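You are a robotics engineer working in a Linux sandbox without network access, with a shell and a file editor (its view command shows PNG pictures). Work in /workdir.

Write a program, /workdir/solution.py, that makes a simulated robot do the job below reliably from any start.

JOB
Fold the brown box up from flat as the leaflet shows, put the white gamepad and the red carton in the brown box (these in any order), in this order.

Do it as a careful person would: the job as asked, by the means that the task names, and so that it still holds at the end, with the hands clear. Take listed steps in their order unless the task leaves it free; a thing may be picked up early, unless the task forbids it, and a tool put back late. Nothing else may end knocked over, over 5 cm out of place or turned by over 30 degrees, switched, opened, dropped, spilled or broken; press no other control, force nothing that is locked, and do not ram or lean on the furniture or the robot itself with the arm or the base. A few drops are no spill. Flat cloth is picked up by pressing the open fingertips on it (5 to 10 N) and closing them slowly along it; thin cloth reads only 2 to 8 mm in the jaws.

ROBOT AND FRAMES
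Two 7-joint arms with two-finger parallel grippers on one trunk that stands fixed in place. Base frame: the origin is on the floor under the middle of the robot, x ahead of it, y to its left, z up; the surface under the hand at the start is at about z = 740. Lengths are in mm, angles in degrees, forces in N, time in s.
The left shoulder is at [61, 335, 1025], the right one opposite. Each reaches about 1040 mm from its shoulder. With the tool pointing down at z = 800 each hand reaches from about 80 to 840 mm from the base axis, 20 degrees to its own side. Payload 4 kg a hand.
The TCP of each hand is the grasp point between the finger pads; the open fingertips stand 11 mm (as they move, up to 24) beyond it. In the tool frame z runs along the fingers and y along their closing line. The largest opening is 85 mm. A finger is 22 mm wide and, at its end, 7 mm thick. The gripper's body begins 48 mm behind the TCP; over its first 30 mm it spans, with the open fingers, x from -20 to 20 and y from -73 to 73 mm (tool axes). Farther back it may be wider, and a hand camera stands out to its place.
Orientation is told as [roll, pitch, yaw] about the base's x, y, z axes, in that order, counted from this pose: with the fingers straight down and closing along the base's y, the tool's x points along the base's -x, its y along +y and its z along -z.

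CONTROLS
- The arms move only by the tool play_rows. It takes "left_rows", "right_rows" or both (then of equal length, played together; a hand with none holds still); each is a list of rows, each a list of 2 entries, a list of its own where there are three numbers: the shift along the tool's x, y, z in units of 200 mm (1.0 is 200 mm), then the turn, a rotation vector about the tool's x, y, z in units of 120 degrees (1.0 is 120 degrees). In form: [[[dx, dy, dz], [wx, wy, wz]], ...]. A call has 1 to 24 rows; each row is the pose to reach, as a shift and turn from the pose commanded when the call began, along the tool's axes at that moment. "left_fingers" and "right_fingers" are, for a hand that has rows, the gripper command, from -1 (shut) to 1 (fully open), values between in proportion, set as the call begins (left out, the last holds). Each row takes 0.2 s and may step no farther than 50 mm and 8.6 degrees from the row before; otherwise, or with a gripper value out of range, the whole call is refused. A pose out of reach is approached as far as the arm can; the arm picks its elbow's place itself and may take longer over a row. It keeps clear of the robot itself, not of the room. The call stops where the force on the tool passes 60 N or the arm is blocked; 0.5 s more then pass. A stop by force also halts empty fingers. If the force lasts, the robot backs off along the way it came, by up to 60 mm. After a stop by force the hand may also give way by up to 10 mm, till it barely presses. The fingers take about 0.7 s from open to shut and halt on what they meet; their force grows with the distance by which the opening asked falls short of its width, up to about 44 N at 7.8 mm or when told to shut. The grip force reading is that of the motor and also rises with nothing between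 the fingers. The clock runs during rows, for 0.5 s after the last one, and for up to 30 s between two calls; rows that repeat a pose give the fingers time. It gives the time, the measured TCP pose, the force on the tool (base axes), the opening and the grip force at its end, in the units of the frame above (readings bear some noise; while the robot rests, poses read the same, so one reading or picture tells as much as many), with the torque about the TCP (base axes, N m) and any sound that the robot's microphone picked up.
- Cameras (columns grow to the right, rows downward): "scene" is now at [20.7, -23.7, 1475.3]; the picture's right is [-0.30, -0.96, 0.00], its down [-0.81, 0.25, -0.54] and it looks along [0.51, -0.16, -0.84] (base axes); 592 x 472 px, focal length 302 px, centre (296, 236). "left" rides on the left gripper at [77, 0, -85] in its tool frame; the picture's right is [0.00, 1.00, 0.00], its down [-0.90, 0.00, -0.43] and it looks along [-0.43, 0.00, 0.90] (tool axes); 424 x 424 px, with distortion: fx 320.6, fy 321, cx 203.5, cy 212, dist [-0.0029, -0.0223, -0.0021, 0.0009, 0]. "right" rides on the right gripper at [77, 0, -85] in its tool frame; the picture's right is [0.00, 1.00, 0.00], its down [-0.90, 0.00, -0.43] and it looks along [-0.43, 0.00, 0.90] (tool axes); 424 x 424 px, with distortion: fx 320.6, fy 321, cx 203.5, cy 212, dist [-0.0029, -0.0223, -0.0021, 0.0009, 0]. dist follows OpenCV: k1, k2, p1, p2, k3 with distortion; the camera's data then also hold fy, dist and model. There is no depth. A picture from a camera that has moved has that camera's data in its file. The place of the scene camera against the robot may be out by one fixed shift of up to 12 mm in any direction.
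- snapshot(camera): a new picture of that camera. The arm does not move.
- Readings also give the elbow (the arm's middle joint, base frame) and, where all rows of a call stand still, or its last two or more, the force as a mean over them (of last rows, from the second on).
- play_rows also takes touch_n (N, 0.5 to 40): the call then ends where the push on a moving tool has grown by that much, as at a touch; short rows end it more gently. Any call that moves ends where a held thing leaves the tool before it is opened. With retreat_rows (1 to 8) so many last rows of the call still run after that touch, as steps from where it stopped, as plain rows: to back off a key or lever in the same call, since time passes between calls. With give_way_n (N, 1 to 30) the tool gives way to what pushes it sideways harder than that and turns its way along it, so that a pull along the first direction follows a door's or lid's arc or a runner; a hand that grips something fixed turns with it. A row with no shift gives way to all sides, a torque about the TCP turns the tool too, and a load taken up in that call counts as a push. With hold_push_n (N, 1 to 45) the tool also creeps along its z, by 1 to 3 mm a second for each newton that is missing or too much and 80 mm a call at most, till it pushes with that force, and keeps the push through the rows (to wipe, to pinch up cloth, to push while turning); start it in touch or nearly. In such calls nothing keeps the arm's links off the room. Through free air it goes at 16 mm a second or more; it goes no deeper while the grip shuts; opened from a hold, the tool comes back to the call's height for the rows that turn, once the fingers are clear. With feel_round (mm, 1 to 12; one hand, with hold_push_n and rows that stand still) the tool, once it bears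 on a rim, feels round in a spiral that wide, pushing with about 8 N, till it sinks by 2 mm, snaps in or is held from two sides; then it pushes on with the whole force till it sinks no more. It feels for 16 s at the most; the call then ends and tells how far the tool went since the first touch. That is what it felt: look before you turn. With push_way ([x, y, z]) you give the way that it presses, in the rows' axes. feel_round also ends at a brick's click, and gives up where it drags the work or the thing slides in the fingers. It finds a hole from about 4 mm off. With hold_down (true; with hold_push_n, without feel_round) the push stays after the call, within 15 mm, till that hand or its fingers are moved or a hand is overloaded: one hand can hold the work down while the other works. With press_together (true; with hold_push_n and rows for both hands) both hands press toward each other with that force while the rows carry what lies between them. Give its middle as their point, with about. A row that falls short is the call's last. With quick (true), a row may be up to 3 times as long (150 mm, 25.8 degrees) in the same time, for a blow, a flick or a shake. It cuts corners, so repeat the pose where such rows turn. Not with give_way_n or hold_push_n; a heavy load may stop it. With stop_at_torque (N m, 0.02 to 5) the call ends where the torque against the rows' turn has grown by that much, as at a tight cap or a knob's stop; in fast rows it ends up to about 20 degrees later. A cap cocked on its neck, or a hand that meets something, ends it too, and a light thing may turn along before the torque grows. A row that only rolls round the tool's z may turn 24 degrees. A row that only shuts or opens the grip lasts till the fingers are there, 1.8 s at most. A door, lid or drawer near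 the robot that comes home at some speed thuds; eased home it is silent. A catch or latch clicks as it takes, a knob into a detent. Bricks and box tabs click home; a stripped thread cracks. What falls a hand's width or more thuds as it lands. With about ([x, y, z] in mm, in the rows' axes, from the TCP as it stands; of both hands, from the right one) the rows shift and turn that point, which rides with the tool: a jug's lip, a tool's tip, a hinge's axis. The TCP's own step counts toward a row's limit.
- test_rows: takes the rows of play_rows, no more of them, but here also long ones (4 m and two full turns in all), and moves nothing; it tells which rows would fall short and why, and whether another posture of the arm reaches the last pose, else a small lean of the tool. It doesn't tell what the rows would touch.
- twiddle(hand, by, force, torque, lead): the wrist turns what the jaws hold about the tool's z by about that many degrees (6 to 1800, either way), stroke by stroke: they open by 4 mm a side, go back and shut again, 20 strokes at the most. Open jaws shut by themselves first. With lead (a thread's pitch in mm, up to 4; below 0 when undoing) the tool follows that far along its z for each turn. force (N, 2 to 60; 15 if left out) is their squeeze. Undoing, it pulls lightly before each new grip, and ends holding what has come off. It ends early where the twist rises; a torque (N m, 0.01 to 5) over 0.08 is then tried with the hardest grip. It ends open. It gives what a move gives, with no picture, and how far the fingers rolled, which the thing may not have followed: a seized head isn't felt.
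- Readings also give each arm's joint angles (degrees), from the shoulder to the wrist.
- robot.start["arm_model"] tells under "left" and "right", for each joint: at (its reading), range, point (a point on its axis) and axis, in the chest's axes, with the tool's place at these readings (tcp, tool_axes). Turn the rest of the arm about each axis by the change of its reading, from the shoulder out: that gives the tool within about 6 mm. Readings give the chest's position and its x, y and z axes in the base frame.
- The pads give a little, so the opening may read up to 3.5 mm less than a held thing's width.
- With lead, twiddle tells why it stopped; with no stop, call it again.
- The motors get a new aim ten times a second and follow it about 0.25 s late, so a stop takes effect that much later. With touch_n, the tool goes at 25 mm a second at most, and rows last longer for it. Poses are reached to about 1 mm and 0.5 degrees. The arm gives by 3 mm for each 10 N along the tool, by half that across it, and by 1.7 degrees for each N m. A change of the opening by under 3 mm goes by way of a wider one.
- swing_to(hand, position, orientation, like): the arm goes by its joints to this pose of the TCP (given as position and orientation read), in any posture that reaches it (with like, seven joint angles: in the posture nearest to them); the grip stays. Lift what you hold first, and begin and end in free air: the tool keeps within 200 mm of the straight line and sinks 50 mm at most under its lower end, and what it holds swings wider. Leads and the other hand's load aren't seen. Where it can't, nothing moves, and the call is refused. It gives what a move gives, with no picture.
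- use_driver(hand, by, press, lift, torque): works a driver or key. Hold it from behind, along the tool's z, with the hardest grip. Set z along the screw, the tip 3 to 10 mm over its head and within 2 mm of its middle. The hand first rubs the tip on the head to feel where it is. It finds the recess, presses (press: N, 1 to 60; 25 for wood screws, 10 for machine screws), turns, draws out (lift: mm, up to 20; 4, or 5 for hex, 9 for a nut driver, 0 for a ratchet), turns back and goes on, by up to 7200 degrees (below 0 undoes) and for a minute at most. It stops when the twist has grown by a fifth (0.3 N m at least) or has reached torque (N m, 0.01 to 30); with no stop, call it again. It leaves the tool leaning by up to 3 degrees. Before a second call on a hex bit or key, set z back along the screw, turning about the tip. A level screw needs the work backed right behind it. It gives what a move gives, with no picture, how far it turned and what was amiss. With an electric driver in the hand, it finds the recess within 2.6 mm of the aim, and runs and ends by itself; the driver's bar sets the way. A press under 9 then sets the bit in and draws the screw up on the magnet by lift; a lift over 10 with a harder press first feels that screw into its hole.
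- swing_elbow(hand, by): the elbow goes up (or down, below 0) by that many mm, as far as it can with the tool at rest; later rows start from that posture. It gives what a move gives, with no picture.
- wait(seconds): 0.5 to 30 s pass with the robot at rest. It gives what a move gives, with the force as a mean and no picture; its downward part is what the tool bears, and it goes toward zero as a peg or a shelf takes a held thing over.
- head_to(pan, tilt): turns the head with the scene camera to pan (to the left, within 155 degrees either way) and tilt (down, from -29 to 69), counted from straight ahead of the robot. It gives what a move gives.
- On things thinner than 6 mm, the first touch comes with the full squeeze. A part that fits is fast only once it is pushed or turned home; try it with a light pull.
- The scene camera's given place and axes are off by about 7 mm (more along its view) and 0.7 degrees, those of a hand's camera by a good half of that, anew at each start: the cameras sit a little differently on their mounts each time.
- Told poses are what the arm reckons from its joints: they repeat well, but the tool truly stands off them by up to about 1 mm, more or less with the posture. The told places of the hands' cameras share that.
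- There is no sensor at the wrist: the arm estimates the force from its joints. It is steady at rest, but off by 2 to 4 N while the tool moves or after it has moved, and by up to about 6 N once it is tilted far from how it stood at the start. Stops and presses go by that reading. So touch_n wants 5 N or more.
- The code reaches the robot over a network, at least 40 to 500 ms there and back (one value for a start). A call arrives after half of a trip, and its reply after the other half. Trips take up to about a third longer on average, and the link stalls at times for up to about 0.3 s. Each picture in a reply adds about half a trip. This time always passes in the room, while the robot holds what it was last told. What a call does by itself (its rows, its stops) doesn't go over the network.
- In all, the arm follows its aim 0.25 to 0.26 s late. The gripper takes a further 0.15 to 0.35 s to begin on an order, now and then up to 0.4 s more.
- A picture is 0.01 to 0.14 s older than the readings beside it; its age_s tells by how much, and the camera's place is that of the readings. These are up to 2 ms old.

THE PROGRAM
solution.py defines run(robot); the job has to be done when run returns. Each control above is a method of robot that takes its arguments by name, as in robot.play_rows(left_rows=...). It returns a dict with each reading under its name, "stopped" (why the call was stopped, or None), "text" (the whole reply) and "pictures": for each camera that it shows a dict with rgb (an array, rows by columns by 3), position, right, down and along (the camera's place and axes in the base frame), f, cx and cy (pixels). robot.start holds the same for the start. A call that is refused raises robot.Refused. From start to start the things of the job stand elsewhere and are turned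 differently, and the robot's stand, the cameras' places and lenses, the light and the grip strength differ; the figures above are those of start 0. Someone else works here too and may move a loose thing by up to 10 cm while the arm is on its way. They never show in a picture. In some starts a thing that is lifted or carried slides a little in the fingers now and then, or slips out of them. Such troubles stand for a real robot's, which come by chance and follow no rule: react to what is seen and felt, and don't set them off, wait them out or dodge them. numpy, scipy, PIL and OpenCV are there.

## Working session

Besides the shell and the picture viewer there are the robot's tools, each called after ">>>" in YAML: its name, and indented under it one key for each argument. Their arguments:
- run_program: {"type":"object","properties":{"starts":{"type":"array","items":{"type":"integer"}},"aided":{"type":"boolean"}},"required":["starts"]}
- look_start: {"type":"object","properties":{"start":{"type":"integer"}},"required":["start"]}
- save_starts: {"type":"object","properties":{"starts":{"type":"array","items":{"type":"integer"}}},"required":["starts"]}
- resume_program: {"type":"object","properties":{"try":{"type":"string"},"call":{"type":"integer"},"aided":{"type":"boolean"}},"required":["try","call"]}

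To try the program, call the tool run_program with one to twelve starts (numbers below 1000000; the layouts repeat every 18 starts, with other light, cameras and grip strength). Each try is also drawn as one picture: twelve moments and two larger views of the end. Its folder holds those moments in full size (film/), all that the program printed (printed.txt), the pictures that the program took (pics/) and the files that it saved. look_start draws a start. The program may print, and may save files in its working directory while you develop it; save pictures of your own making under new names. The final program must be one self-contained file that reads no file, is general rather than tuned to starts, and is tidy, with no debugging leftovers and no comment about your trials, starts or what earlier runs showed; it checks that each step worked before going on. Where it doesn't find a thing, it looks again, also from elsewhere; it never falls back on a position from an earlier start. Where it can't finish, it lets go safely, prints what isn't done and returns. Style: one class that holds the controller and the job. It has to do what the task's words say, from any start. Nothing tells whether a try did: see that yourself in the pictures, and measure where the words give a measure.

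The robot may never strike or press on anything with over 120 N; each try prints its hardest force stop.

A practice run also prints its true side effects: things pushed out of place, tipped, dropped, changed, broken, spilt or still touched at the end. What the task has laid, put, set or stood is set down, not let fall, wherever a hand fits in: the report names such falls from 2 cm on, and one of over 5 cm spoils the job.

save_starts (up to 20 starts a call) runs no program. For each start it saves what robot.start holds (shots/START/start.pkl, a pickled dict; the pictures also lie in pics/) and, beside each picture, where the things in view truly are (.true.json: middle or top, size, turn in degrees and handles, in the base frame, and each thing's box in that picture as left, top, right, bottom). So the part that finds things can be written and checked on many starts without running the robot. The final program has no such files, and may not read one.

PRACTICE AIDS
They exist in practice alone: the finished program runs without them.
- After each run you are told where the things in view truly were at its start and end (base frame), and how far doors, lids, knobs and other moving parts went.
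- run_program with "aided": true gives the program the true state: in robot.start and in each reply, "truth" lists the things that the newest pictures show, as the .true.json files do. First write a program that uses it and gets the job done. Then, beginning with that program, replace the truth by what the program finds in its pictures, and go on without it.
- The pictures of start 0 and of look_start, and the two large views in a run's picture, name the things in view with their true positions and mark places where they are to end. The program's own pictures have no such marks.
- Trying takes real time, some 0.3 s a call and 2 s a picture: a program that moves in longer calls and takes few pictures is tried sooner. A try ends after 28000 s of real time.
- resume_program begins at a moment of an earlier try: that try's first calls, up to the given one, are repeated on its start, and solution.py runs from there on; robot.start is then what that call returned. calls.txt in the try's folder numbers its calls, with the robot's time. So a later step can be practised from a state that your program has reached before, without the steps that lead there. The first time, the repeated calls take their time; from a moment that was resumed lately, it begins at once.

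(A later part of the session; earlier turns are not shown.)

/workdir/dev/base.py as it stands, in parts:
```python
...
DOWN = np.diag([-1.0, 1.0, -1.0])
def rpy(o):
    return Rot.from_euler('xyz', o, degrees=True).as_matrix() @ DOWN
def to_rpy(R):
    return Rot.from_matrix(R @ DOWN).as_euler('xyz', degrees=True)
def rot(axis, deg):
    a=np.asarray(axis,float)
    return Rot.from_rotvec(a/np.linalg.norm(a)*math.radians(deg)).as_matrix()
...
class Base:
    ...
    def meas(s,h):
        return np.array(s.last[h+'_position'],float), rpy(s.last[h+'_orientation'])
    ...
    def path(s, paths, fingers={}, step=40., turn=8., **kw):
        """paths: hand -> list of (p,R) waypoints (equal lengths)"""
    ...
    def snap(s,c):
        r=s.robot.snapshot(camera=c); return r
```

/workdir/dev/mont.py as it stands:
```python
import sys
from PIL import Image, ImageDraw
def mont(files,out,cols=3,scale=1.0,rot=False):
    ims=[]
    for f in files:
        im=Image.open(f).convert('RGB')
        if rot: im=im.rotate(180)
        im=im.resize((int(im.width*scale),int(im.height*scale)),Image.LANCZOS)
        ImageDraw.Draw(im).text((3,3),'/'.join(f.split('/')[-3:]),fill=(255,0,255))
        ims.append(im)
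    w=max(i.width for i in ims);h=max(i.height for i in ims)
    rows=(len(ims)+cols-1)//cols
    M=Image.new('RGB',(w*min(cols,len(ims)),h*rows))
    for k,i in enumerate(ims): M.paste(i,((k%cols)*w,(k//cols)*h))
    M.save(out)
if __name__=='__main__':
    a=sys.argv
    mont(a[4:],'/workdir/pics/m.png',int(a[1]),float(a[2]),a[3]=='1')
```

View /workdir/pics/m.png

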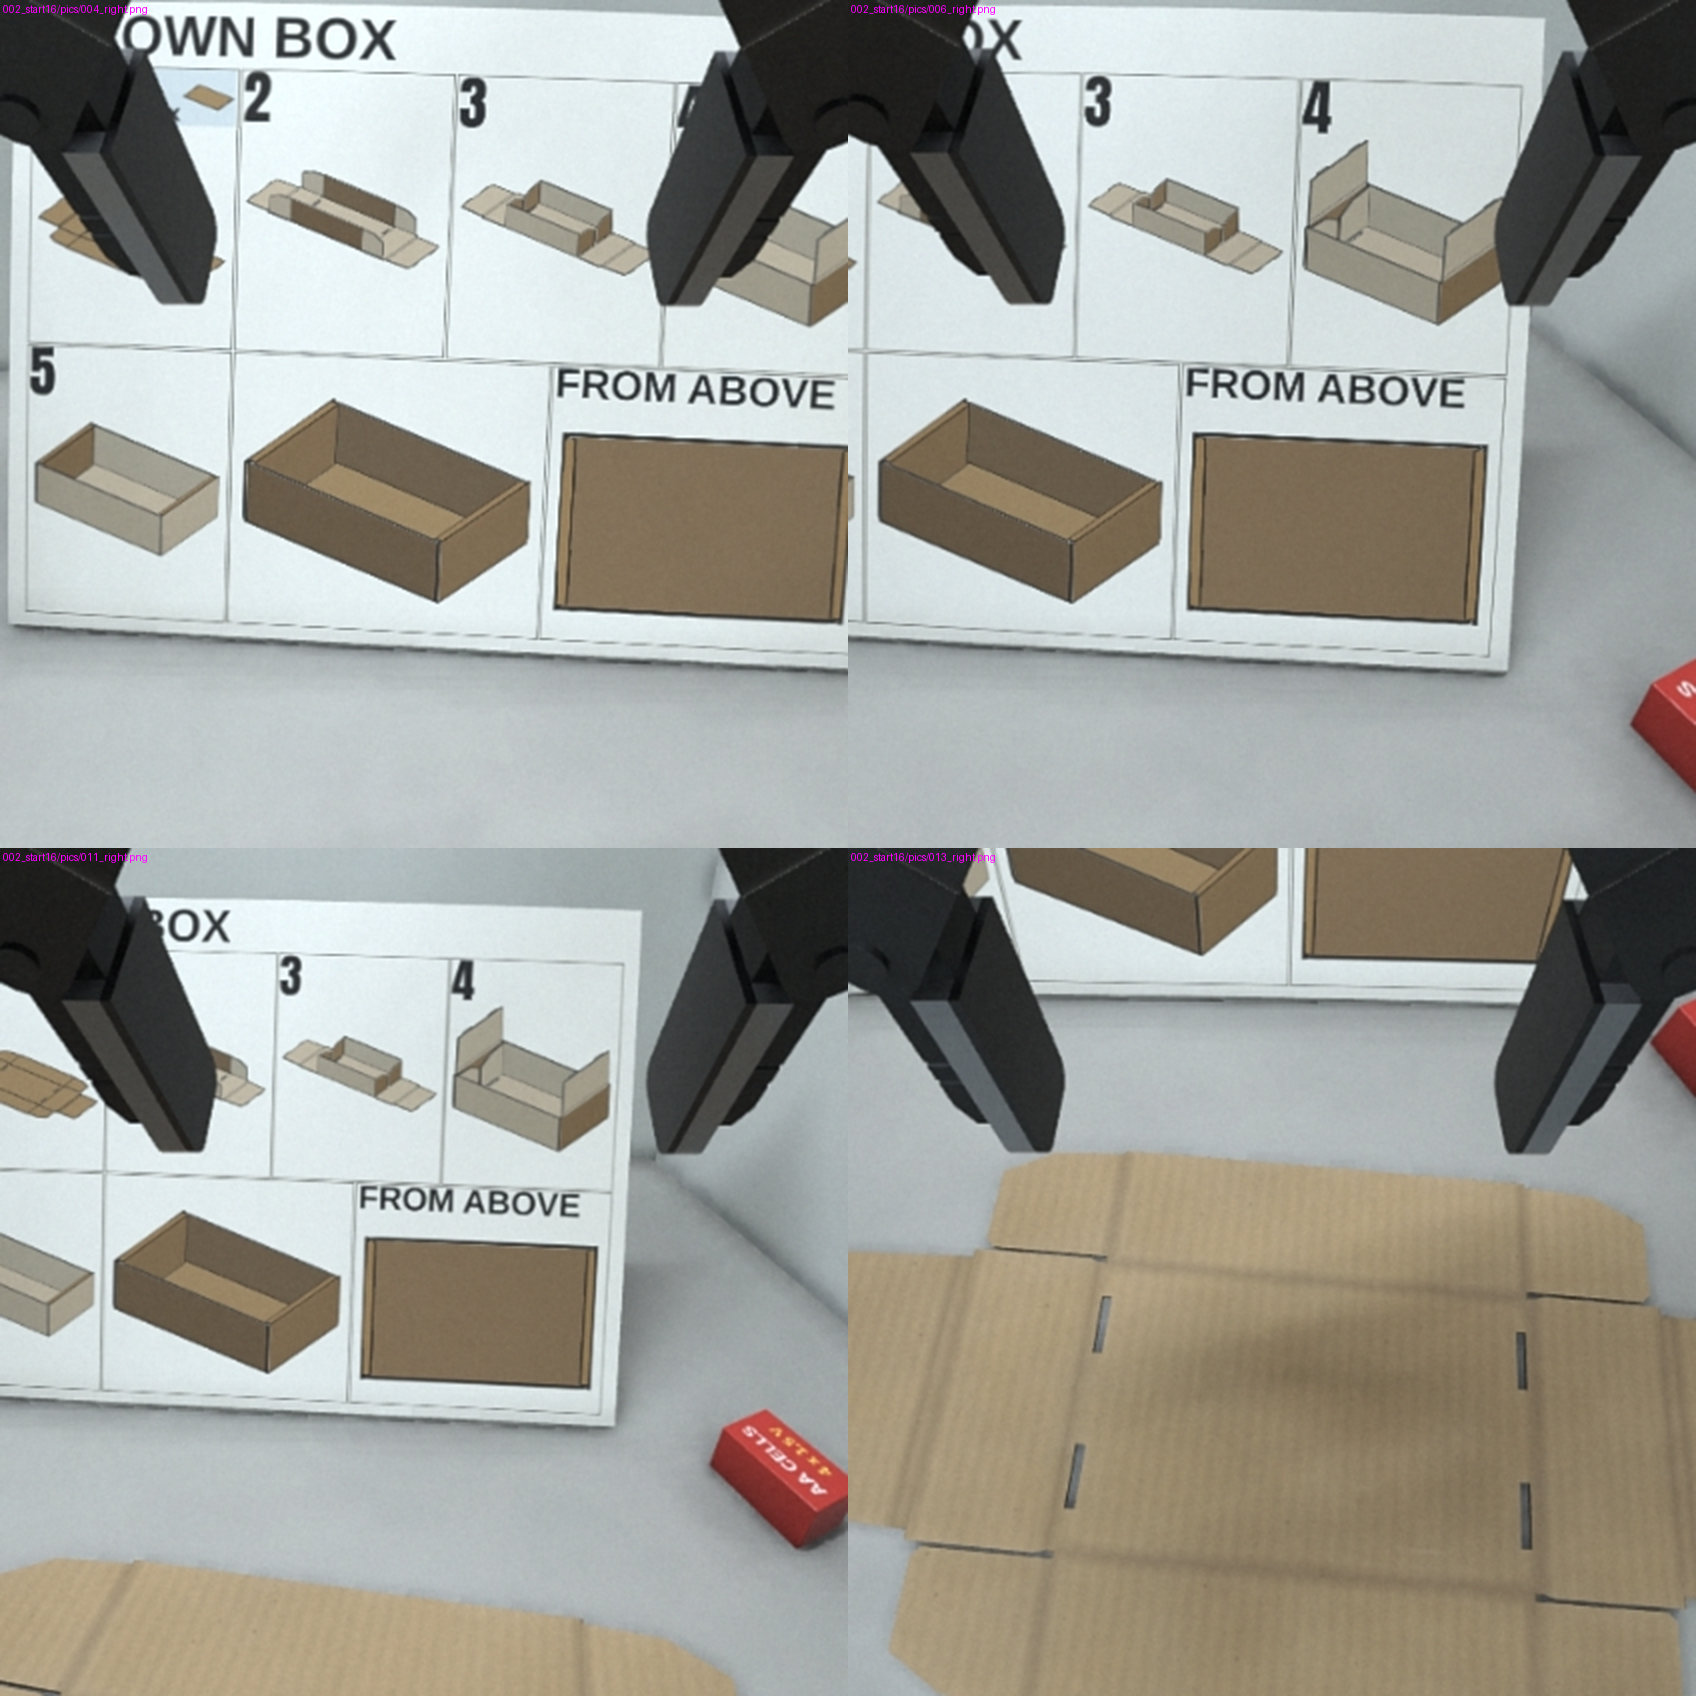

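```bash
cd /workdir; grep dict_keys runs/002_start16/printed.txt | head -1 | cut -c380-; cat > dev/rect.py <<'E'
import json,numpy as np,cv2,math
def load(f):
    c=json.load(open(f.replace('.png','.json'))); c['rgb']=cv2.imread(f)[:,:,::-1].copy(); return c
def project(c,P):
    d=np.asarray(P,float)-np.array(c['position'])
    z=d@np.array(c['along']); x=d@np.array(c['right'])/z; y=d@np.array(c['down'])/z
    if 'dist' in c:
        k1,k2,p1,p2,k3=c['dist']; r=x*x+y*y; g=1+k1*r+k2*r*r+k3*r**3
        x,y=x*g+2*p1*x*y+p2*(r+2*x*x), y*g+p1*(r+2*y*y)+2*p2*x*y
    return np.stack([c['cx']+c['f']*x,c['cy']+c.get('fy',c['f'])*y],-1)
def rect(c,o,phi,xr,yr,s,z=743):
    # image right = -y local, image down = -x local
    xs=np.arange(xr[1],xr[0],-1/s); ys=np.arange(yr[1],yr[0],-1/s)
    X,Y=np.meshgrid(xs,ys,indexing='ij'); a=math.radians(phi)
    P=np.stack([o[0]+X*math.cos(a)-Y*math.sin(a),o[1]+X*math.sin(a)+Y*math.cos(a),X*0+z],-1)
    uv=project(c,P).astype(np.float32)
    return cv2.remap(c['rgb'],uv[...,0],uv[...,1],cv2.INTER_CUBIC)
def ticks(im,xr,yr,s,step=20):
    im=im.copy()
    for x in range(-400,401,step):
        for y in range(-400,401,step):
            cv2.circle(im,(int((yr[1]-y)*s),int((xr[1]-x)*s)),1,(0,0,255),-1)
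        cv2.putText(im,str(x),(0,int((xr[1]-x)*s)+4),0,0.4,(0,0,255))
        cv2.putText(im,str(x),(int((yr[1]-x)*s)-12,10),0,0.4,(0,0,255))
    return im
E
cd dev; python3 -c "
from rect import *
c=load('../runs/002_start16/pics/015_right.png')
xr=(-145,145);yr=(-260,-40)
im=ticks(rect(c,(459.5,-66),-18.2,xr,yr,5),xr,yr,5,10)
cv2.imwrite('../pics/m.png',im[:,:,::-1])
import glob
from collections import defaultdict
D=defaultdict(list)
for s in range(18):
    T={}
    for f in glob.glob(f'../shots/{s}/pics/*.true.json'):
        for t in json.load(open(f))['things']: T[t['name']]=t
    b=T['brown box']; a=math.radians(b['yaw']); R=np.array([[math.cos(a),math.sin(a)],[-math.sin(a),math.cos(a)]])
    for n,t in T.items():
        if 'pivot' in t:
            k=n.replace('left ','').replace('right ','').replace('front ','').replace('back ','')
            D[k].append(np.abs(np.r_[R@(np.array(t['pivot'])-b['centre'])[:2],R@(np.array(t['centre'])-b['centre'])[:2]]))
    print(s,[(n,t['centre'],t['yaw']) for n,t in T.items() if 'leaflet' in n])
for k in D: print(k,np.round(np.mean(D[k],0),2))
"
```

```text
 about the tool's z of", 'chest position', 'chest axes', 'head pan, tilt', 'truth', 'pictures']) dict_keys([])
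0 []
1 []
2 []
3 []
4 []
5 []
6 []
7 []
8 []
9 []
10 []
11 []
12 []
13 []
14 []
15 []
16 [('card box leaflet', [797.0, -87.0, 873.0], -104.0)]
17 []
brown box outer wall [108.41   0.48 139.94   0.62]
brown box wall top [171.27   0.66 174.77   0.78]
brown box ear [104.84  98.71 134.77  96.79]
brown box inner wall [177.98   0.8  209.09   1.  ]
brown box wall [ 0.41 66.5   0.53 98.15]
```

View /workdir/pics/m.png

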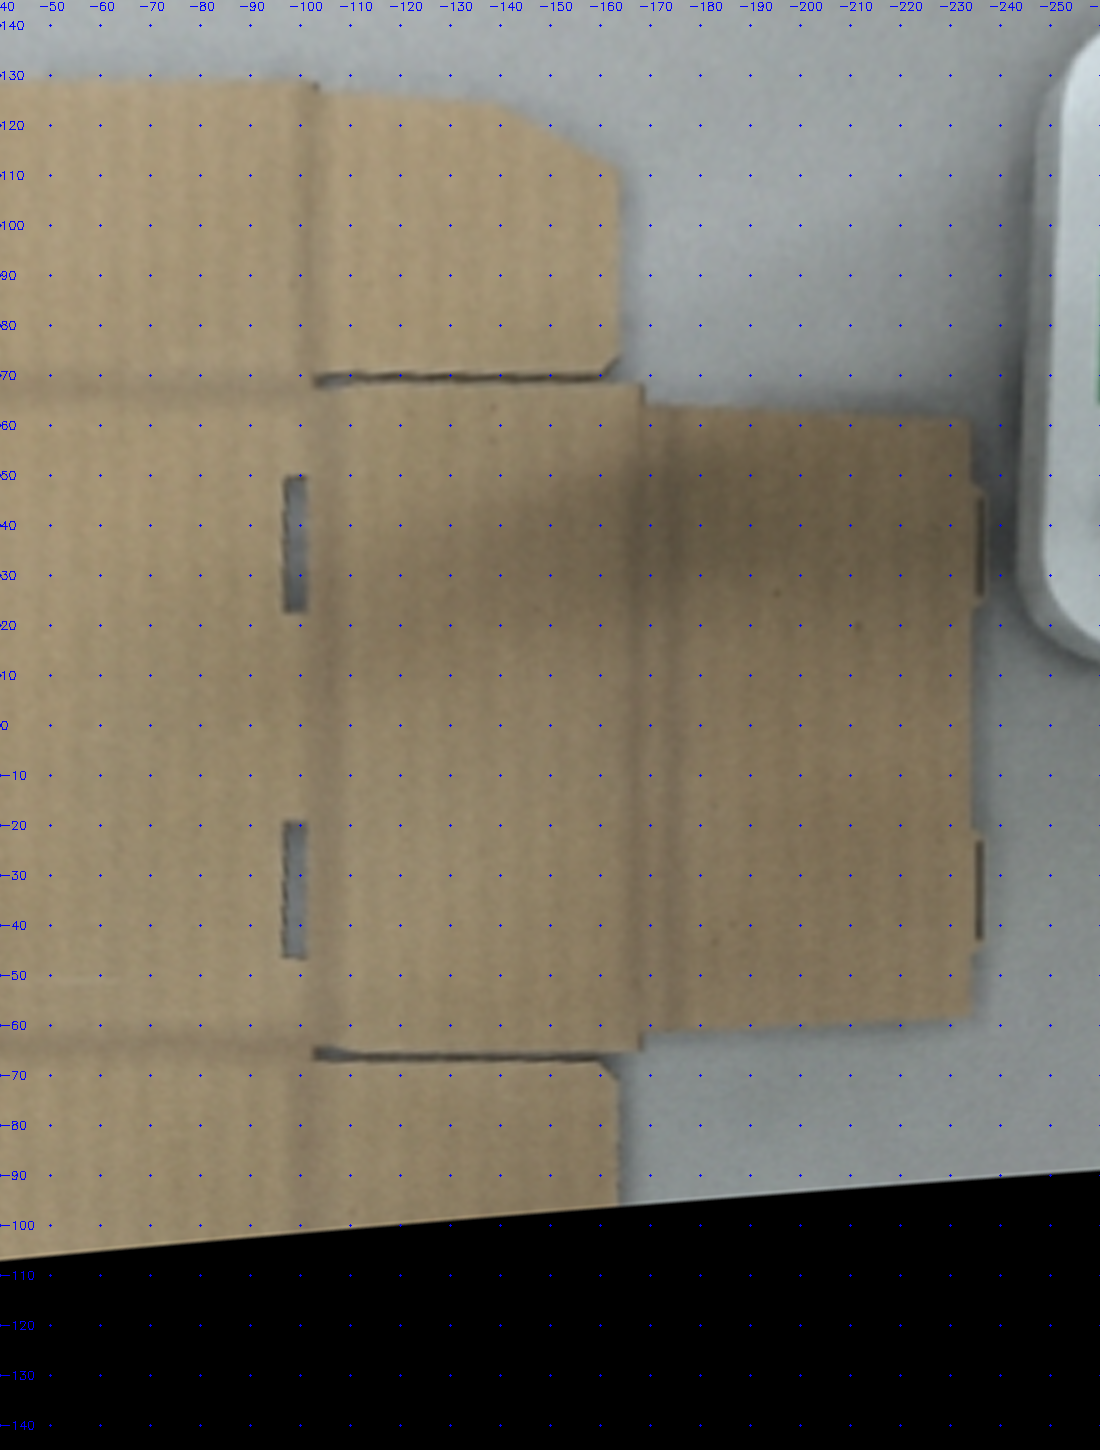

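```bash
cd /workdir; cat > dev/kin.py <<'E'
class Arm:
    def __init__(s,start,h):
        m=start['arm_model'][h]; s.h=h
        s.at=np.array(m['at']); s.range=np.array(m['range']); o=np.array(start['chest position'])
        s.pt=np.array(m['point'])+o; s.ax=np.array(m['axis']); s.ax/=np.linalg.norm(s.ax,axis=1)[:,None]
        s.tcp=np.array(m['tcp'])+o; s.R=Rot.from_matrix(np.array(m['tool_axes']).T).as_matrix()
    def fk(s,q):
        Rs=Rot.from_rotvec(s.ax*np.radians(np.asarray(q)-s.at)[:,None]).as_matrix()
        R=np.eye(3); t=np.zeros(3); P=[];A=[]
        for i in range(7):
            P.append(R@s.pt[i]+t); A.append(R@s.ax[i])
            t=t+R@(s.pt[i]-Rs[i]@s.pt[i]); R=R@Rs[i]
        return R@s.tcp+t, R@s.R, np.array(P), np.array(A)
    def ik(s,p,R,q0,n=60,pull=None):
        q=np.array(q0,float)
        for it in range(n):
            p1,R1,P,A=s.fk(q)
            e=np.r_[(p-p1)/300,Rot.from_matrix(R@R1.T).as_rotvec()]
            J=np.vstack([np.cross(A,p1-P).T/300,A.T])
            Ji=J.T@np.linalg.inv(J@J.T+1e-4*np.eye(6))
            d=Ji@e
            if pull is not None and it<n-10:
                g=np.zeros(7); g[2]=math.radians(pull-q[2])*0.5
                d+=(np.eye(7)-Ji@J)@g
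            elif np.abs(e).max()<1e-4: break
            d*=min(1,0.3/max(np.abs(d).max(),1e-9))
            q=np.clip(q+np.degrees(d),s.range[:,0],s.range[:,1])
        return q,np.linalg.norm(e)*300
E
cat > dev/exp.py <<'E'
def tipz(w): return 11+math.sqrt(57.5**2-(w/2-5.5)**2)-44
class Exp(Base):
    def __init__(s,robot):
        super().__init__(robot); s.T={}; s.w={h:robot.start[h+'_grip_width'] for h in ('left','right')}
        s.z0=740.; s.truth()
        s.frame()
    def truth(s,r=None):
        for t in (r or s.last).get('truth',[]): s.T[t['name']]=t
    def frame(s):
        if 'brown box' not in s.T: s.truth(s.snap('scene'))
        b=s.T['brown box']; s.phi=(b['yaw'])%180-90; s.o=np.array([*b['centre'][:2],s.z0]); s.B=rot([0,0,1],s.phi)
    def W(s,p): return s.o+s.B@np.array(p,float)
    def L(s,p): return s.B.T@(np.array(p,float)-s.o)
    def ori(s,yaw,ly=0,lx=0):
        # ly: wrist leans to +y, lx: wrist leans to +x
        return s.B@rot([0,1,0],lx)@rot([1,0,0],-ly)@rot([0,0,1],yaw)@DOWN
    def pose(s,p,R,pt=(0,0,24.2)):
        return (s.W(p)-R@np.array(pt,float),R)
    def state(s,tag='',cam=None):
        r=s.last
        if cam: r=s.snap(cam)
        s.truth(r); out={}
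        for t in r.get('truth',[]):
            if 'now' in t and 'brown' in t['name']:
                l=s.L(t['pivot']); n=t['name']
                k=('F' if l[0]>0 else 'N') if n.endswith(('front wall','back wall')) else (('L' if l[1]>0 else 'R')+('ear'+('F' if l[0]>0 else 'N') if 'ear' in n else '1' if 'outer' in n else '2' if 'top' in n else '3'))
                out[k]=t['now']
        b=s.T['brown box']; r=s.last
        print(f"[{tag}] t={r['time_s']}",' '.join(f'{k}={out[k]:.0f}' for k in sorted(out) if out[k]!=0),'| box',s.L(b['centre']),(b['yaw']%180-90)-s.phi,b['tilt'],'| stop',r['stopped'] if r['stopped'] else '', [(k,r[k]) for k in r if 'sound' in k or 'heard' in k or 'micro' in k] or '')
        print('      ',*[f"{h[0]} tip{s.L(s.meas(h)[0]+s.meas(h)[1][:,2]*tipz(r[h+'_grip_width']))} err{np.linalg.norm(s.meas(h)[0]-s.cmd[h][0]):.1f} F{s.B.T@np.array(r[h+'_contact_force'])} w{r[h+'_grip_width']}" for h in ('left','right')])
    def extra(s):
        print('      TEXT',[l for l in s.last['text'].split('\n') if not l.startswith(('left_','right_','chest','head','time_s'))])
    def swing(s,h,pose,like=None):
        kw={} if like is None else {'like':[float(x) for x in like]}
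        s.last=s.robot.swing_to(hand=h,position=[float(x) for x in pose[0]],orientation=[float(x) for x in to_rpy(pose[1])],**kw); s.cmd[h]=pose
    def mv(s,h,poses,w=None,**kw):
        return s.path({h:poses},{} if w is None else {h:w},**kw)
    def ready(s):
        for h,sg in (('left',1),('right',-1)):
            a=Arm(s.robot.start,h); p=np.array([450,sg*220,1000.]); R=rpy([0,0,180])
            q,e=a.ik(p,R,[sg*20,20,0,90,0,70,0],pull=0)
            s.swing(h,(p,R),q); print(h,q,e,s.last[h+'_joint angles'],s.last['time_s'])
E
cat > dev/mk.sh <<'E'
#!/bin/bash
cd /workdir; cat dev/base.py dev/kin.py dev/exp.py - > solution.py
E
chmod +x dev/mk.sh
cat dev/base.py dev/kin.py - > /tmp/t.py <<'E'
st=pickle.load(open('/workdir/shots/2/start.pkl','rb'))
for h,sg in (('left',1),('right',-1)):
    a=Arm(st,h)
    print(a.fk([0]*7))
    print(a.fk([20,20,0,90,0,70,0])[:2])
    print(a.ik(np.array([450,sg*220,1000.]),rpy([0,0,180]),[sg*20,20,0,90,0,70,0],pull=0))
for s in range(18):
    st=pickle.load(open(f'/workdir/shots/{s}/start.pkl','rb')); print(s,st['left_joint angles'],st['right_joint angles'])
E
python3 /tmp/t.py
```

```text
(array([  60.2,  328.7, 2069.4]), array([[-1.,  0., -0.],
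       [-0., -1., -0.],
       [-0., -0.,  1.]]), array([[  60.1,  330.1,  896.4],
       [  60.1,  335.5, 1024.8],
       [  60.1,  341.9, 1235.2],
       [  60.1,  335.5, 1445.5],
       [  60.1,  329.1, 1653.9],
       [  60.1,  328.9, 1759.9],
       [  60.1,  328.7, 1927.3]]), array([[ 0.,  0., -1.],
       [-0.,  1.,  0.],
       [-0., -0.,  1.],
       [-0.,  1., -0.],
       [-0.,  0.,  1.],
       [-0.,  1.,  0.],
       [-0., -0.,  1.]]))
(array([ 472.4,  178.6, 1003.2]), array([[ 0.9, -0.3,  0. ],
       [-0.3, -0.9, -0. ],
       [ 0. ,  0. , -1. ]]))
(array([ 15.6,  15.8,   0. ,  96.6,   0. ,  67.5, -15.6]), np.float64(4.1676324007340474e-11))
(array([  60.1, -328.6, 2069.4]), array([[-1., -0., -0.],
       [ 0., -1.,  0.],
       [-0.,  0.,  1.]]), array([[  60.1, -329.9,  896.4],
       [  60.1, -335.3, 1024.8],
       [  60.1, -341.7, 1235.2],
       [  60.1, -335.3, 1445.6],
       [  60.1, -329. , 1654. ],
       [  60.1, -328.8, 1759.9],
       [  60.1, -328.6, 1927.4]]), array([[ 0.,  0.,  1.],
       [ 0.,  1.,  0.],
       [ 0., -0., -1.],
       [ 0.,  1., -0.],
       [ 0., -0., -1.],
       [ 0.,  1., -0.],
       [ 0., -0., -1.]]))
(array([ 472.5, -178.5, 1003.2]), array([[ 0.9,  0.3,  0. ],
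       [ 0.3, -0.9, -0. ],
       [ 0. ,  0. , -1. ]]))
(array([ 15.6,  15.8,  -0. ,  96.7,  -0. ,  67.5, -15.6]), np.float64(1.289917380932134e-10))
0 [12.3, 36.4, -28.7, 68.8, 16.9, 78.8, 140.5] [-106.3, -36.5, -61.8, 103.7, -31.8, 94.8, -133.0]
1 [42.4, 21.3, -4.2, 86.6, 1.7, 72.0, 133.1] [-105.0, -33.8, -68.6, 111.9, -31.5, 83.0, -135.4]
2 [24.0, 29.8, -20.7, 78.9, 10.6, 73.2, 134.7] [56.7, 31.6, 88.0, 108.6, -33.1, 73.2, -138.3]
3 [8.8, 34.1, -29.6, 71.5, 16.4, 78.4, 142.6] [30.7, 24.6, 55.7, 81.0, -20.2, 84.8, -155.7]
4 [14.6, 35.4, -25.9, 64.2, 14.8, 83.4, 142.0] [36.1, 26.9, 68.6, 81.1, -24.9, 88.5, -149.1]
5 [52.4, 24.2, 4.4, 68.9, -1.9, 86.9, 131.8] [-99.6, -29.5, -59.6, 107.8, -25.1, 88.4, -135.8]
6 [11.5, 35.8, -28.9, 69.3, 16.8, 78.8, 141.0] [-103.8, -30.6, -68.4, 117.1, -29.1, 76.9, -134.3]
7 [22.6, 29.0, -20.1, 82.9, 10.2, 69.8, 136.1] [-107.0, -33.2, -68.3, 120.3, -31.8, 75.6, -128.9]
8 [51.3, 22.3, 8.1, 88.7, -3.3, 69.2, 137.3] [45.4, 25.6, 71.4, 93.5, -24.7, 78.9, -150.8]
9 [24.6, 19.2, -25.7, 86.3, 8.4, 76.3, 129.1] [38.2, 21.0, 81.7, 91.0, -20.7, 86.1, -135.7]
10 [41.1, 21.9, -7.2, 84.5, 2.8, 73.8, 131.5] [-97.0, -28.5, -52.7, 109.3, -22.3, 89.0, -131.6]
11 [11.8, 29.9, 55.7, 80.0, -24.5, 82.8, -136.7] [28.7, 22.2, 55.8, 87.7, -18.4, 80.0, -151.6]
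12 [18.5, 23.8, -21.8, 78.3, 8.8, 79.5, 139.8] [27.2, 20.7, 55.3, 90.6, -17.4, 77.7, -149.9]
13 [29.3, 18.6, -18.9, 86.3, 6.1, 76.1, 131.3] [-23.3, 24.5, -32.7, 91.6, 13.9, 67.9, 167.8]
14 [3.9, 30.3, -28.3, 78.4, 14.3, 74.8, 147.3] [-26.7, 19.3, -45.7, 88.7, 14.0, 77.9, 159.7]
15 [17.7, 22.5, -20.7, 79.7, 8.0, 79.2, 141.5] [30.6, 30.0, 51.2, 89.1, -24.0, 72.6, -155.8]
16 [14.7, 35.8, -28.7, 57.5, 16.3, 90.2, 141.2] [40.2, 22.2, 70.2, 91.7, -21.1, 81.1, -147.9]
17 [37.6, 18.3, -7.6, 88.0, 2.5, 73.7, 134.5] [38.9, 23.0, 60.5, 86.9, -20.1, 81.7, -157.6]
```

```bash
cd /workdir; sed -i 's/\[sg\*20,20,0/[20,20,0/' dev/exp.py; dev/mk.sh <<'E'
def run(robot):
    e=Exp(robot); e.ready(); e.state('ready','scene')
    RL=e.ori(180,20); RR=e.ori(180,0)
    e.path({'left':[e.pose([-35,60,30],RL)],'right':[e.pose([155,-50,30],RR)]},{'left':0,'right':0}); e.state('above'); e.extra()
    e.mv('right',[e.pose([155,-50,-8],RR)],touch_n=6,step=4); e.state('touch'); e.extra()
    zt=e.L(e.meas('right')[0])[2]-24.2
    e.mv('right',[e.pose([155,-50,zt+2],RR)]); e.state('up2')
    e.mv('right',[e.pose([155,-50,zt+1],RR)]); e.state('up1')
    e.mv('left',[e.pose([-35,60,8],RL)])
    e.mv('left',[e.cmd['left']]*6,hold_push_n=25,hold_down=True); e.state('hold'); e.extra()
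    for x in (131,130,129,128,127.5,127,126.5,126):
        e.mv('right',[e.pose([x+11,-50,zt+1],RR)]*3); e.state(f'x{x}')
        if (e.B.T@np.array(e.last['right_contact_force']))[0]>6: break
    e.state('contact','right')
    r=x-66.5
    for a in (5,10,20):
        e.mv('right',[e.pose([66.5+11+r*math.cos(math.radians(a)),-50,zt+1+r*math.sin(math.radians(a))],RR)],step=3); e.state(f'a{a}','right')
E
```

```text
(no output)
```

>>> run_program:
  starts: [2]
  aided: true

```text
start 2: the program ran to its end; ended at 48 s after 24 calls; force stops 0; side effects: return box is still touched; picture: runs/003_start2/film.png
truly, at the start (base frame, mm): brown box middle [434.0, -15.0, 741.0], turned -87.0 degrees; white gamepad middle [491.0, -409.0, 752.0], turned -12.0 degrees; brown box inside top [438.0, -14.0, 743.0], turned -87.0 degrees; red carton middle [642.0, -335.0, 755.0], turned -66.0 degrees; brown box right inner wall middle [445.0, -224.0, 741.0], turned to 0.0 degrees (shut 90.0, open 0.0); brown box back wall middle [532.0, -10.0, 741.0], turned to 0.0 degrees (shut 90.0, open 0.0); brown box left outer wall middle [427.0, 125.0, 741.0], turned to 0.0 degrees (shut 90.0, open 0.0); brown box left back ear middle [524.0, 125.0, 741.0], turned to 0.0 degrees (shut 90.0, open 0.0); brown box right wall top middle [443.0, -189.0, 741.0], turned to 0.0 degrees (shut 90.0, open 0.0); brown box left wall top middle [425.0, 160.0, 741.0], turned to 0.0 degrees (shut 90.0, open 0.0); brown box front wall middle [336.0, -20.0, 741.0], turned to 0.0 degrees (shut 90.0, open 0.0); brown box left front ear middle [331.0, 115.0, 741.0], turned to 0.0 degrees (shut 90.0, open 0.0); brown box left inner wall middle [424.0, 194.0, 741.0], turned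 to 0.0 degrees (shut 90.0, open 0.0); brown box right outer wall middle [441.0, -154.0, 741.0], turned to 0.0 degrees (shut 90.0, open 0.0); brown box right front ear middle [344.0, -154.0, 741.0], turned to 0.0 degrees (shut 90.0, open 0.0); brown box right back ear middle [538.0, -144.0, 741.0], turned to 0.0 degrees (shut 90.0, open 0.0)
truly, at the end (base frame, mm): brown box middle [434.0, -17.0, 741.0], turned -88.0 degrees; white gamepad middle [491.0, -409.0, 752.0], turned -12.0 degrees; brown box inside top [438.0, -17.0, 743.0], turned -88.0 degrees; red carton middle [642.0, -335.0, 755.0], turned -66.0 degrees; brown box back wall middle [532.0, -13.0, 742.0], turned to 0.3 degrees (shut 90.0, open 0.0); brown box left outer wall middle [428.0, 123.0, 741.0], turned to 0.0 degrees (shut 90.0, open 0.0); brown box front wall middle [336.0, -21.0, 741.0], turned to 0.0 degrees (shut 90.0, open 0.0); brown box left front ear middle [332.0, 113.0, 742.0], turned to 0.0 degrees (shut 90.0, open 0.0); brown box right back ear middle [536.0, -148.0, 742.0], turned to 0.0 degrees (shut 90.0, open 0.0); brown box left wall top middle [427.0, 157.0, 742.0], turned to -0.0 degrees (shut 90.0, open 0.0); brown box left inner wall middle [425.0, 192.0, 742.0], turned to -0.0 degrees (shut 90.0, open 0.0); brown box left back ear middle [525.0, 121.0, 742.0], turned to 0.0 degrees (shut 90.0, open 0.0); brown box right outer wall middle [440.0, -157.0, 742.0], turned to 0.1 degrees (shut 90.0, open 0.0); brown box right wall top middle [441.0, -192.0, 742.0], turned to -0.0 degrees (shut 90.0, open 0.0); brown box right front ear middle [343.0, -156.0, 742.0], turned to 0.0 degrees (shut 90.0, open 0.0); brown box right inner wall middle [443.0, -226.0, 742.0], turned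 to -0.0 degrees (shut 90.0, open 0.0)
truly, parts that move: brown box right inner wall turns from 90 (shut) to 0 (open) degrees: 0 at the start, 0 to 0 on the way, -0 at the end; brown box back wall turns from 90 (shut) to 0 (open) degrees: 0 at the start, 0 to 4.3 on the way, 0.3 at the end; brown box left outer wall turns from 90 (shut) to 0 (open) degrees: 0 at the start, 0 to 0 on the way, 0 at the end; brown box left back ear turns from 90 (shut) to 0 (open) degrees: 0 at the start, 0 to 0 on the way, 0 at the end; brown box right wall top turns from 90 (shut) to 0 (open) degrees: 0 at the start, 0 to 0 on the way, -0 at the end; brown box left wall top turns from 90 (shut) to 0 (open) degrees: 0 at the start, 0 to 0 on the way, -0 at the end; brown box front wall turns from 90 (shut) to 0 (open) degrees: 0 at the start, 0 to 0 on the way, 0 at the end; brown box left front ear turns from 90 (shut) to 0 (open) degrees: 0 at the start, 0 to 0 on the way, 0 at the end
stop  
       l tip[-34.7  59.8  30.1] err0.3 F[0.2 0.2 0. ] w0.0 r tip[155.  -50.    0.5] err0.1 F[-0.5  0.1  0.2] w0.0
[hold] t=27.9 R1=0 | box [ 0.9 -1.1  1. ] 0.0 0 | stop  
       l tip[-33.9  56.8   2.4] err6.5 F[-3.1  9.  22.2] w0.0 r tip[154.9 -49.8   0.9] err0.4 F[-2.1  0.6 -0.2] w0.0
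      TEXT ["left joints allow a turn about the tool's z of: [280.0, -220.0]"]
[x131] t=29.4 R1=0 | box [ 0.9 -1.1  1. ] 0.0 0 | stop  
       l tip[-33.9  56.5   2.4] err6.6 F[-4.2  7.8 22.9] w0.0 r tip[142.  -49.8   1.1] err0.5 F[-0.2  0.2 -1.1] w0.0
[x130] t=31.1 R1=0 | box [ 0.9 -1.1  1. ] 0.0 0 | stop  
       l tip[-33.8  56.5   2.4] err6.6 F[-4.1  7.7 22.8] w0.0 r tip[140.9 -49.5   1.2] err0.8 F[ 0.7 -0.9 -0.7] w0.0
[x129] t=32.7 R1=0 | box [ 0.9 -1.1  1. ] 0.0 0 | stop  
       l tip[-33.8  56.3   2.4] err6.7 F[-4.1  7.4 22.6] w0.0 r tip[140.8 -49.8   1. ] err0.8 F[ 3.   0.1 -0.7] w0.0
[x128] t=34.3 R1=0 | box [ 0.9 -1.1  1. ] 0.0 0 | stop  
       l tip[-33.8  56.2   2.4] err6.7 F[-3.8  7.4 22.3] w0.0 r tip[140.7 -50.    1. ] err1.6 F[ 3.  -0.1 -0.1] w0.0
[x127.5] t=36.1 F=0 R1=0 | box [-0.1 -2.   1. ] 0.0 0 | stop  
       l tip[-34.2  56.    2.3] err6.9 F[-4.1  8.7 24.4] w0.0 r tip[140.1 -50.5   1.4] err1.7 F[ 3.1 -1.1  0.1] w0.0
[x127] t=37.6 F=0 R1=0 | box [-0.1 -2.   1. ] 0.0 0 | stop  
       l tip[-34.3  55.9   2.3] err7.0 F[-4.3  8.5 24.7] w0.0 r tip[140.1 -50.6   1.3] err2.1 F[ 3.5 -1.1  0.3] w0.0
[x126.5] t=39.1 F=0 R1=0 | box [-0.1 -2.   1. ] 0.0 0 | stop  
       l tip[-34.2  55.8   2.3] err7.1 F[-4.2  8.5 24.4] w0.0 r tip[140.1 -50.7   1.2] err2.6 F[ 4.3 -1.3 -0.2] w0.0
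[x126] t=40.7 F=0 R1=0 | box [-0.1 -2.   1. ] 0.0 0 | stop  
       l tip[-34.2  55.7   2.3] err7.1 F[-4.1  8.3 24.4] w0.0 r tip[140.  -50.8   1.2] err3.0 F[ 4.1 -1.3 -0.1] w0.0
[contact] t=40.7 F=0 R1=0 | box [-0.1 -2.   1. ] 0.0 0 | stop  
       l tip[-34.2  55.7   2.3] err7.1 F[-4.1  8.3 24.4] w0.0 r tip[140.  -50.8   1.2] err3.0 F[ 4.1 -1.3 -0.1] w0.0
[a5] t=42.8 F=4 R1=0 | box [-0.1 -2.   1. ] -1.0 0 | stop  
       l tip[-34.3  55.5   2.4] err7.2 F[-4.6  8.  24.4] w0.0 r tip[139.5 -51.2   5.7] err2.8 F[ 4.6 -2.3 -3.5] w0.0
[a10] t=44.7 F=0 R1=0 | box [-0.1 -2.   1. ] -1.0 0 | stop  
       l tip[-34.2  55.4   2.6] err7.1 F[-4.8  7.9 24. ] w0.0 r tip[136.  -50.   10.8] err0.2 F[ 0.2 -0.   0. ] w0.0
[a20] t=47.3 F=0 R1=0 | box [-0.1 -2.   1. ] -1.0 0 | stop  
       l tip[-34.2  55.3   2.6] err7.2 F[-4.8  7.6 23.4] w0.0 r tip[133.2 -49.7  21.3] err0.6 F[-0.2  0.4 -2.2] w0.0
```

```bash
cd /workdir/runs/003_start2; head -14 printed.txt; ls pics | grep png; cd /workdir; python3 dev/mont.py 3 1.2 0 $(ls runs/003_start2/pics/*_right.png | tail -n 4) runs/003_start2/film/11*
```

```text
left [ 15.6  15.8   0.   96.6   0.   67.5 -15.6] 4.1676324007340474e-11 [15.9, 15.8, 0.7, 96.6, -0.4, 67.7, -15.1] 8.5
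right [ 15.6  15.8   0.   96.7  -0.   67.5 -15.6] 4.175475396928485e-11 [15.3, 15.9, -0.2, 96.4, 0.0, 67.9, -15.5] 15.8
[ready] t=15.8  | box [0. 0. 1.] 0.0 0 | stop  
       l tip[ 28.1 234.1 249.1] err0.4 F[-0.9  0.2  1. ] w85.2 r tip[   5.1 -206.   249.6] err0.7 F[-1.4 -0.6 -1.6] w85.2
[above] t=19.2  | box [0. 0. 1.] 0.0 0 | stop  
       l tip[-35.   60.   29.9] err0.1 F[0.  0.6 0.2] w0.0 r tip[155.2 -49.7  29.5] err0.7 F[-0.7 -0.1 -0.6] w0.0
      TEXT ["left joints allow a turn about the tool's z of: [280.0, -210.0]", "right joints allow a turn about the tool's z of: [180.0, -230.0]"]
[touch] t=22.2  | box [0. 0. 1.] 0.0 0 | stop stopped in row 10 (right hand): the force on the tool changed by as much as was asked; the commanded pose now lies on the row's line, as far along as the tool got 
       l tip[-34.7  59.8  30.1] err0.3 F[-0.1 -0.1  0.3] w0.0 r tip[154.9 -50.1  -0.4] err0.0 F[-0.1 -0.6  1.7] w0.0
      TEXT ["right joints allow a turn about the tool's z of: [180.0, -230.0]", "stopped in row 10 (right hand): the force on the tool changed by as much as was asked; the commanded pose now lies on the row's line, as far along as the tool got"]
[up2] t=23.4  | box [0. 0. 1.] 0.0 0 | stop  
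       l tip[-34.7  59.8  30.1] err0.3 F[ 0.1 -0.1  0.2] w0.0 r tip[155.3 -50.    1.9] err0.4 F[-0.4  0.2  0. ] w0.0
[up1] t=24.5  | box [0. 0. 1.] 0.0 0 | stop  
       l tip[-34.7  59.8  30.1] err0.3 F[0.2 0.2 0. ] w0.0 r tip[155.  -50.    0.5] err0.1 F[-0.5  0.1  0.2] w0.0
000_left.png
000_right.png
000_scene.png
005_scene.png
024_right.png
026_right.png
028_right.png
031_right.png
```

View /workdir/pics/m.png

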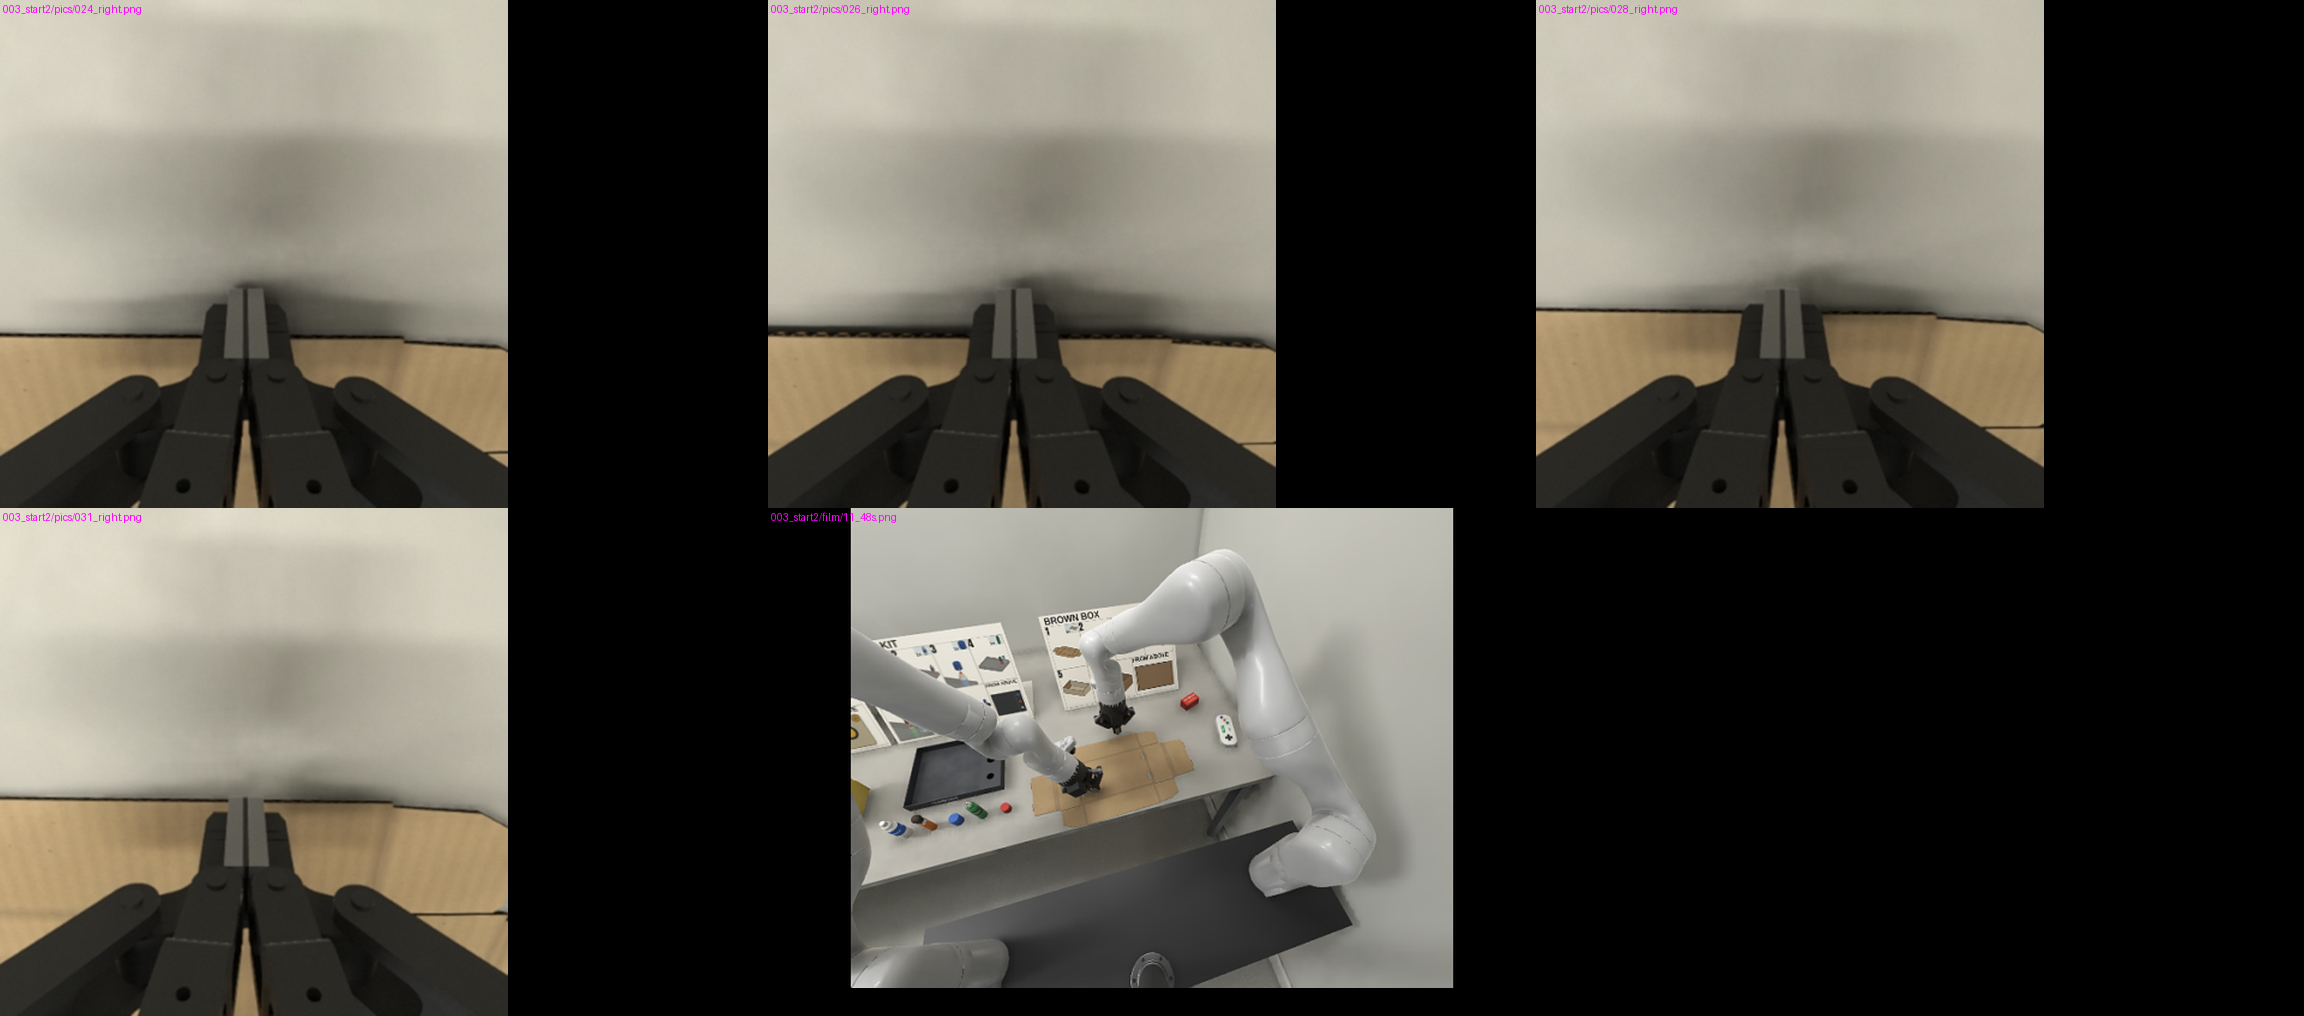

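```bash
cd /workdir; cat runs/003_start2/calls.txt | head -10 | tr '\n' ';'; cat >> dev/exp.py <<'E'
def C(a): return math.cos(math.radians(a))
def S(a): return math.sin(math.radians(a))
E
dev/mk.sh <<'E'
def run(robot):
    e=Exp(robot)
    RL=e.ori(180,15); RR=e.ori(180,0)
    e.path({'left':[e.pose([-35,35,10],RL)],'right':[e.pose([150,-20,10],RR)]},{'left':0,'right':0}); e.state('above'); e.extra()
    e.mv('left',[e.cmd['left']]*6,hold_push_n=35,hold_down=True); e.state('hold')
    e.mv('right',[e.pose([150,-20,0.3],RR)]); e.state('low')
    r=55
    e.mv('right',[e.pose([66.5+11+r,-20,0.3],RR)],step=4); e.state('preload','right')
    for a0,a1 in ((0,20),(20,40)):
        e.mv('right',[e.pose([66.5+11+r*C(a),-20,0.3+r*S(a)],RR) for a in range(a0+5,a1+1,5)]); e.state(f'a{a1}','right')
    e.mv('right',[e.pose([150,-20,36],RR)],step=8); e.state('off','right')
    robot.wait(seconds=10); e.state('10s','right')
E
```

```text
1 8.5 s swing_to;2 15.8 s swing_to;3 16.2 s snapshot;4 19.2 s play_rows;5 22.2 s play_rows;6 23.4 s play_rows;7 24.5 s play_rows;8 25.7 s play_rows;9 27.9 s play_rows;10 29.4 s play_rows;
```

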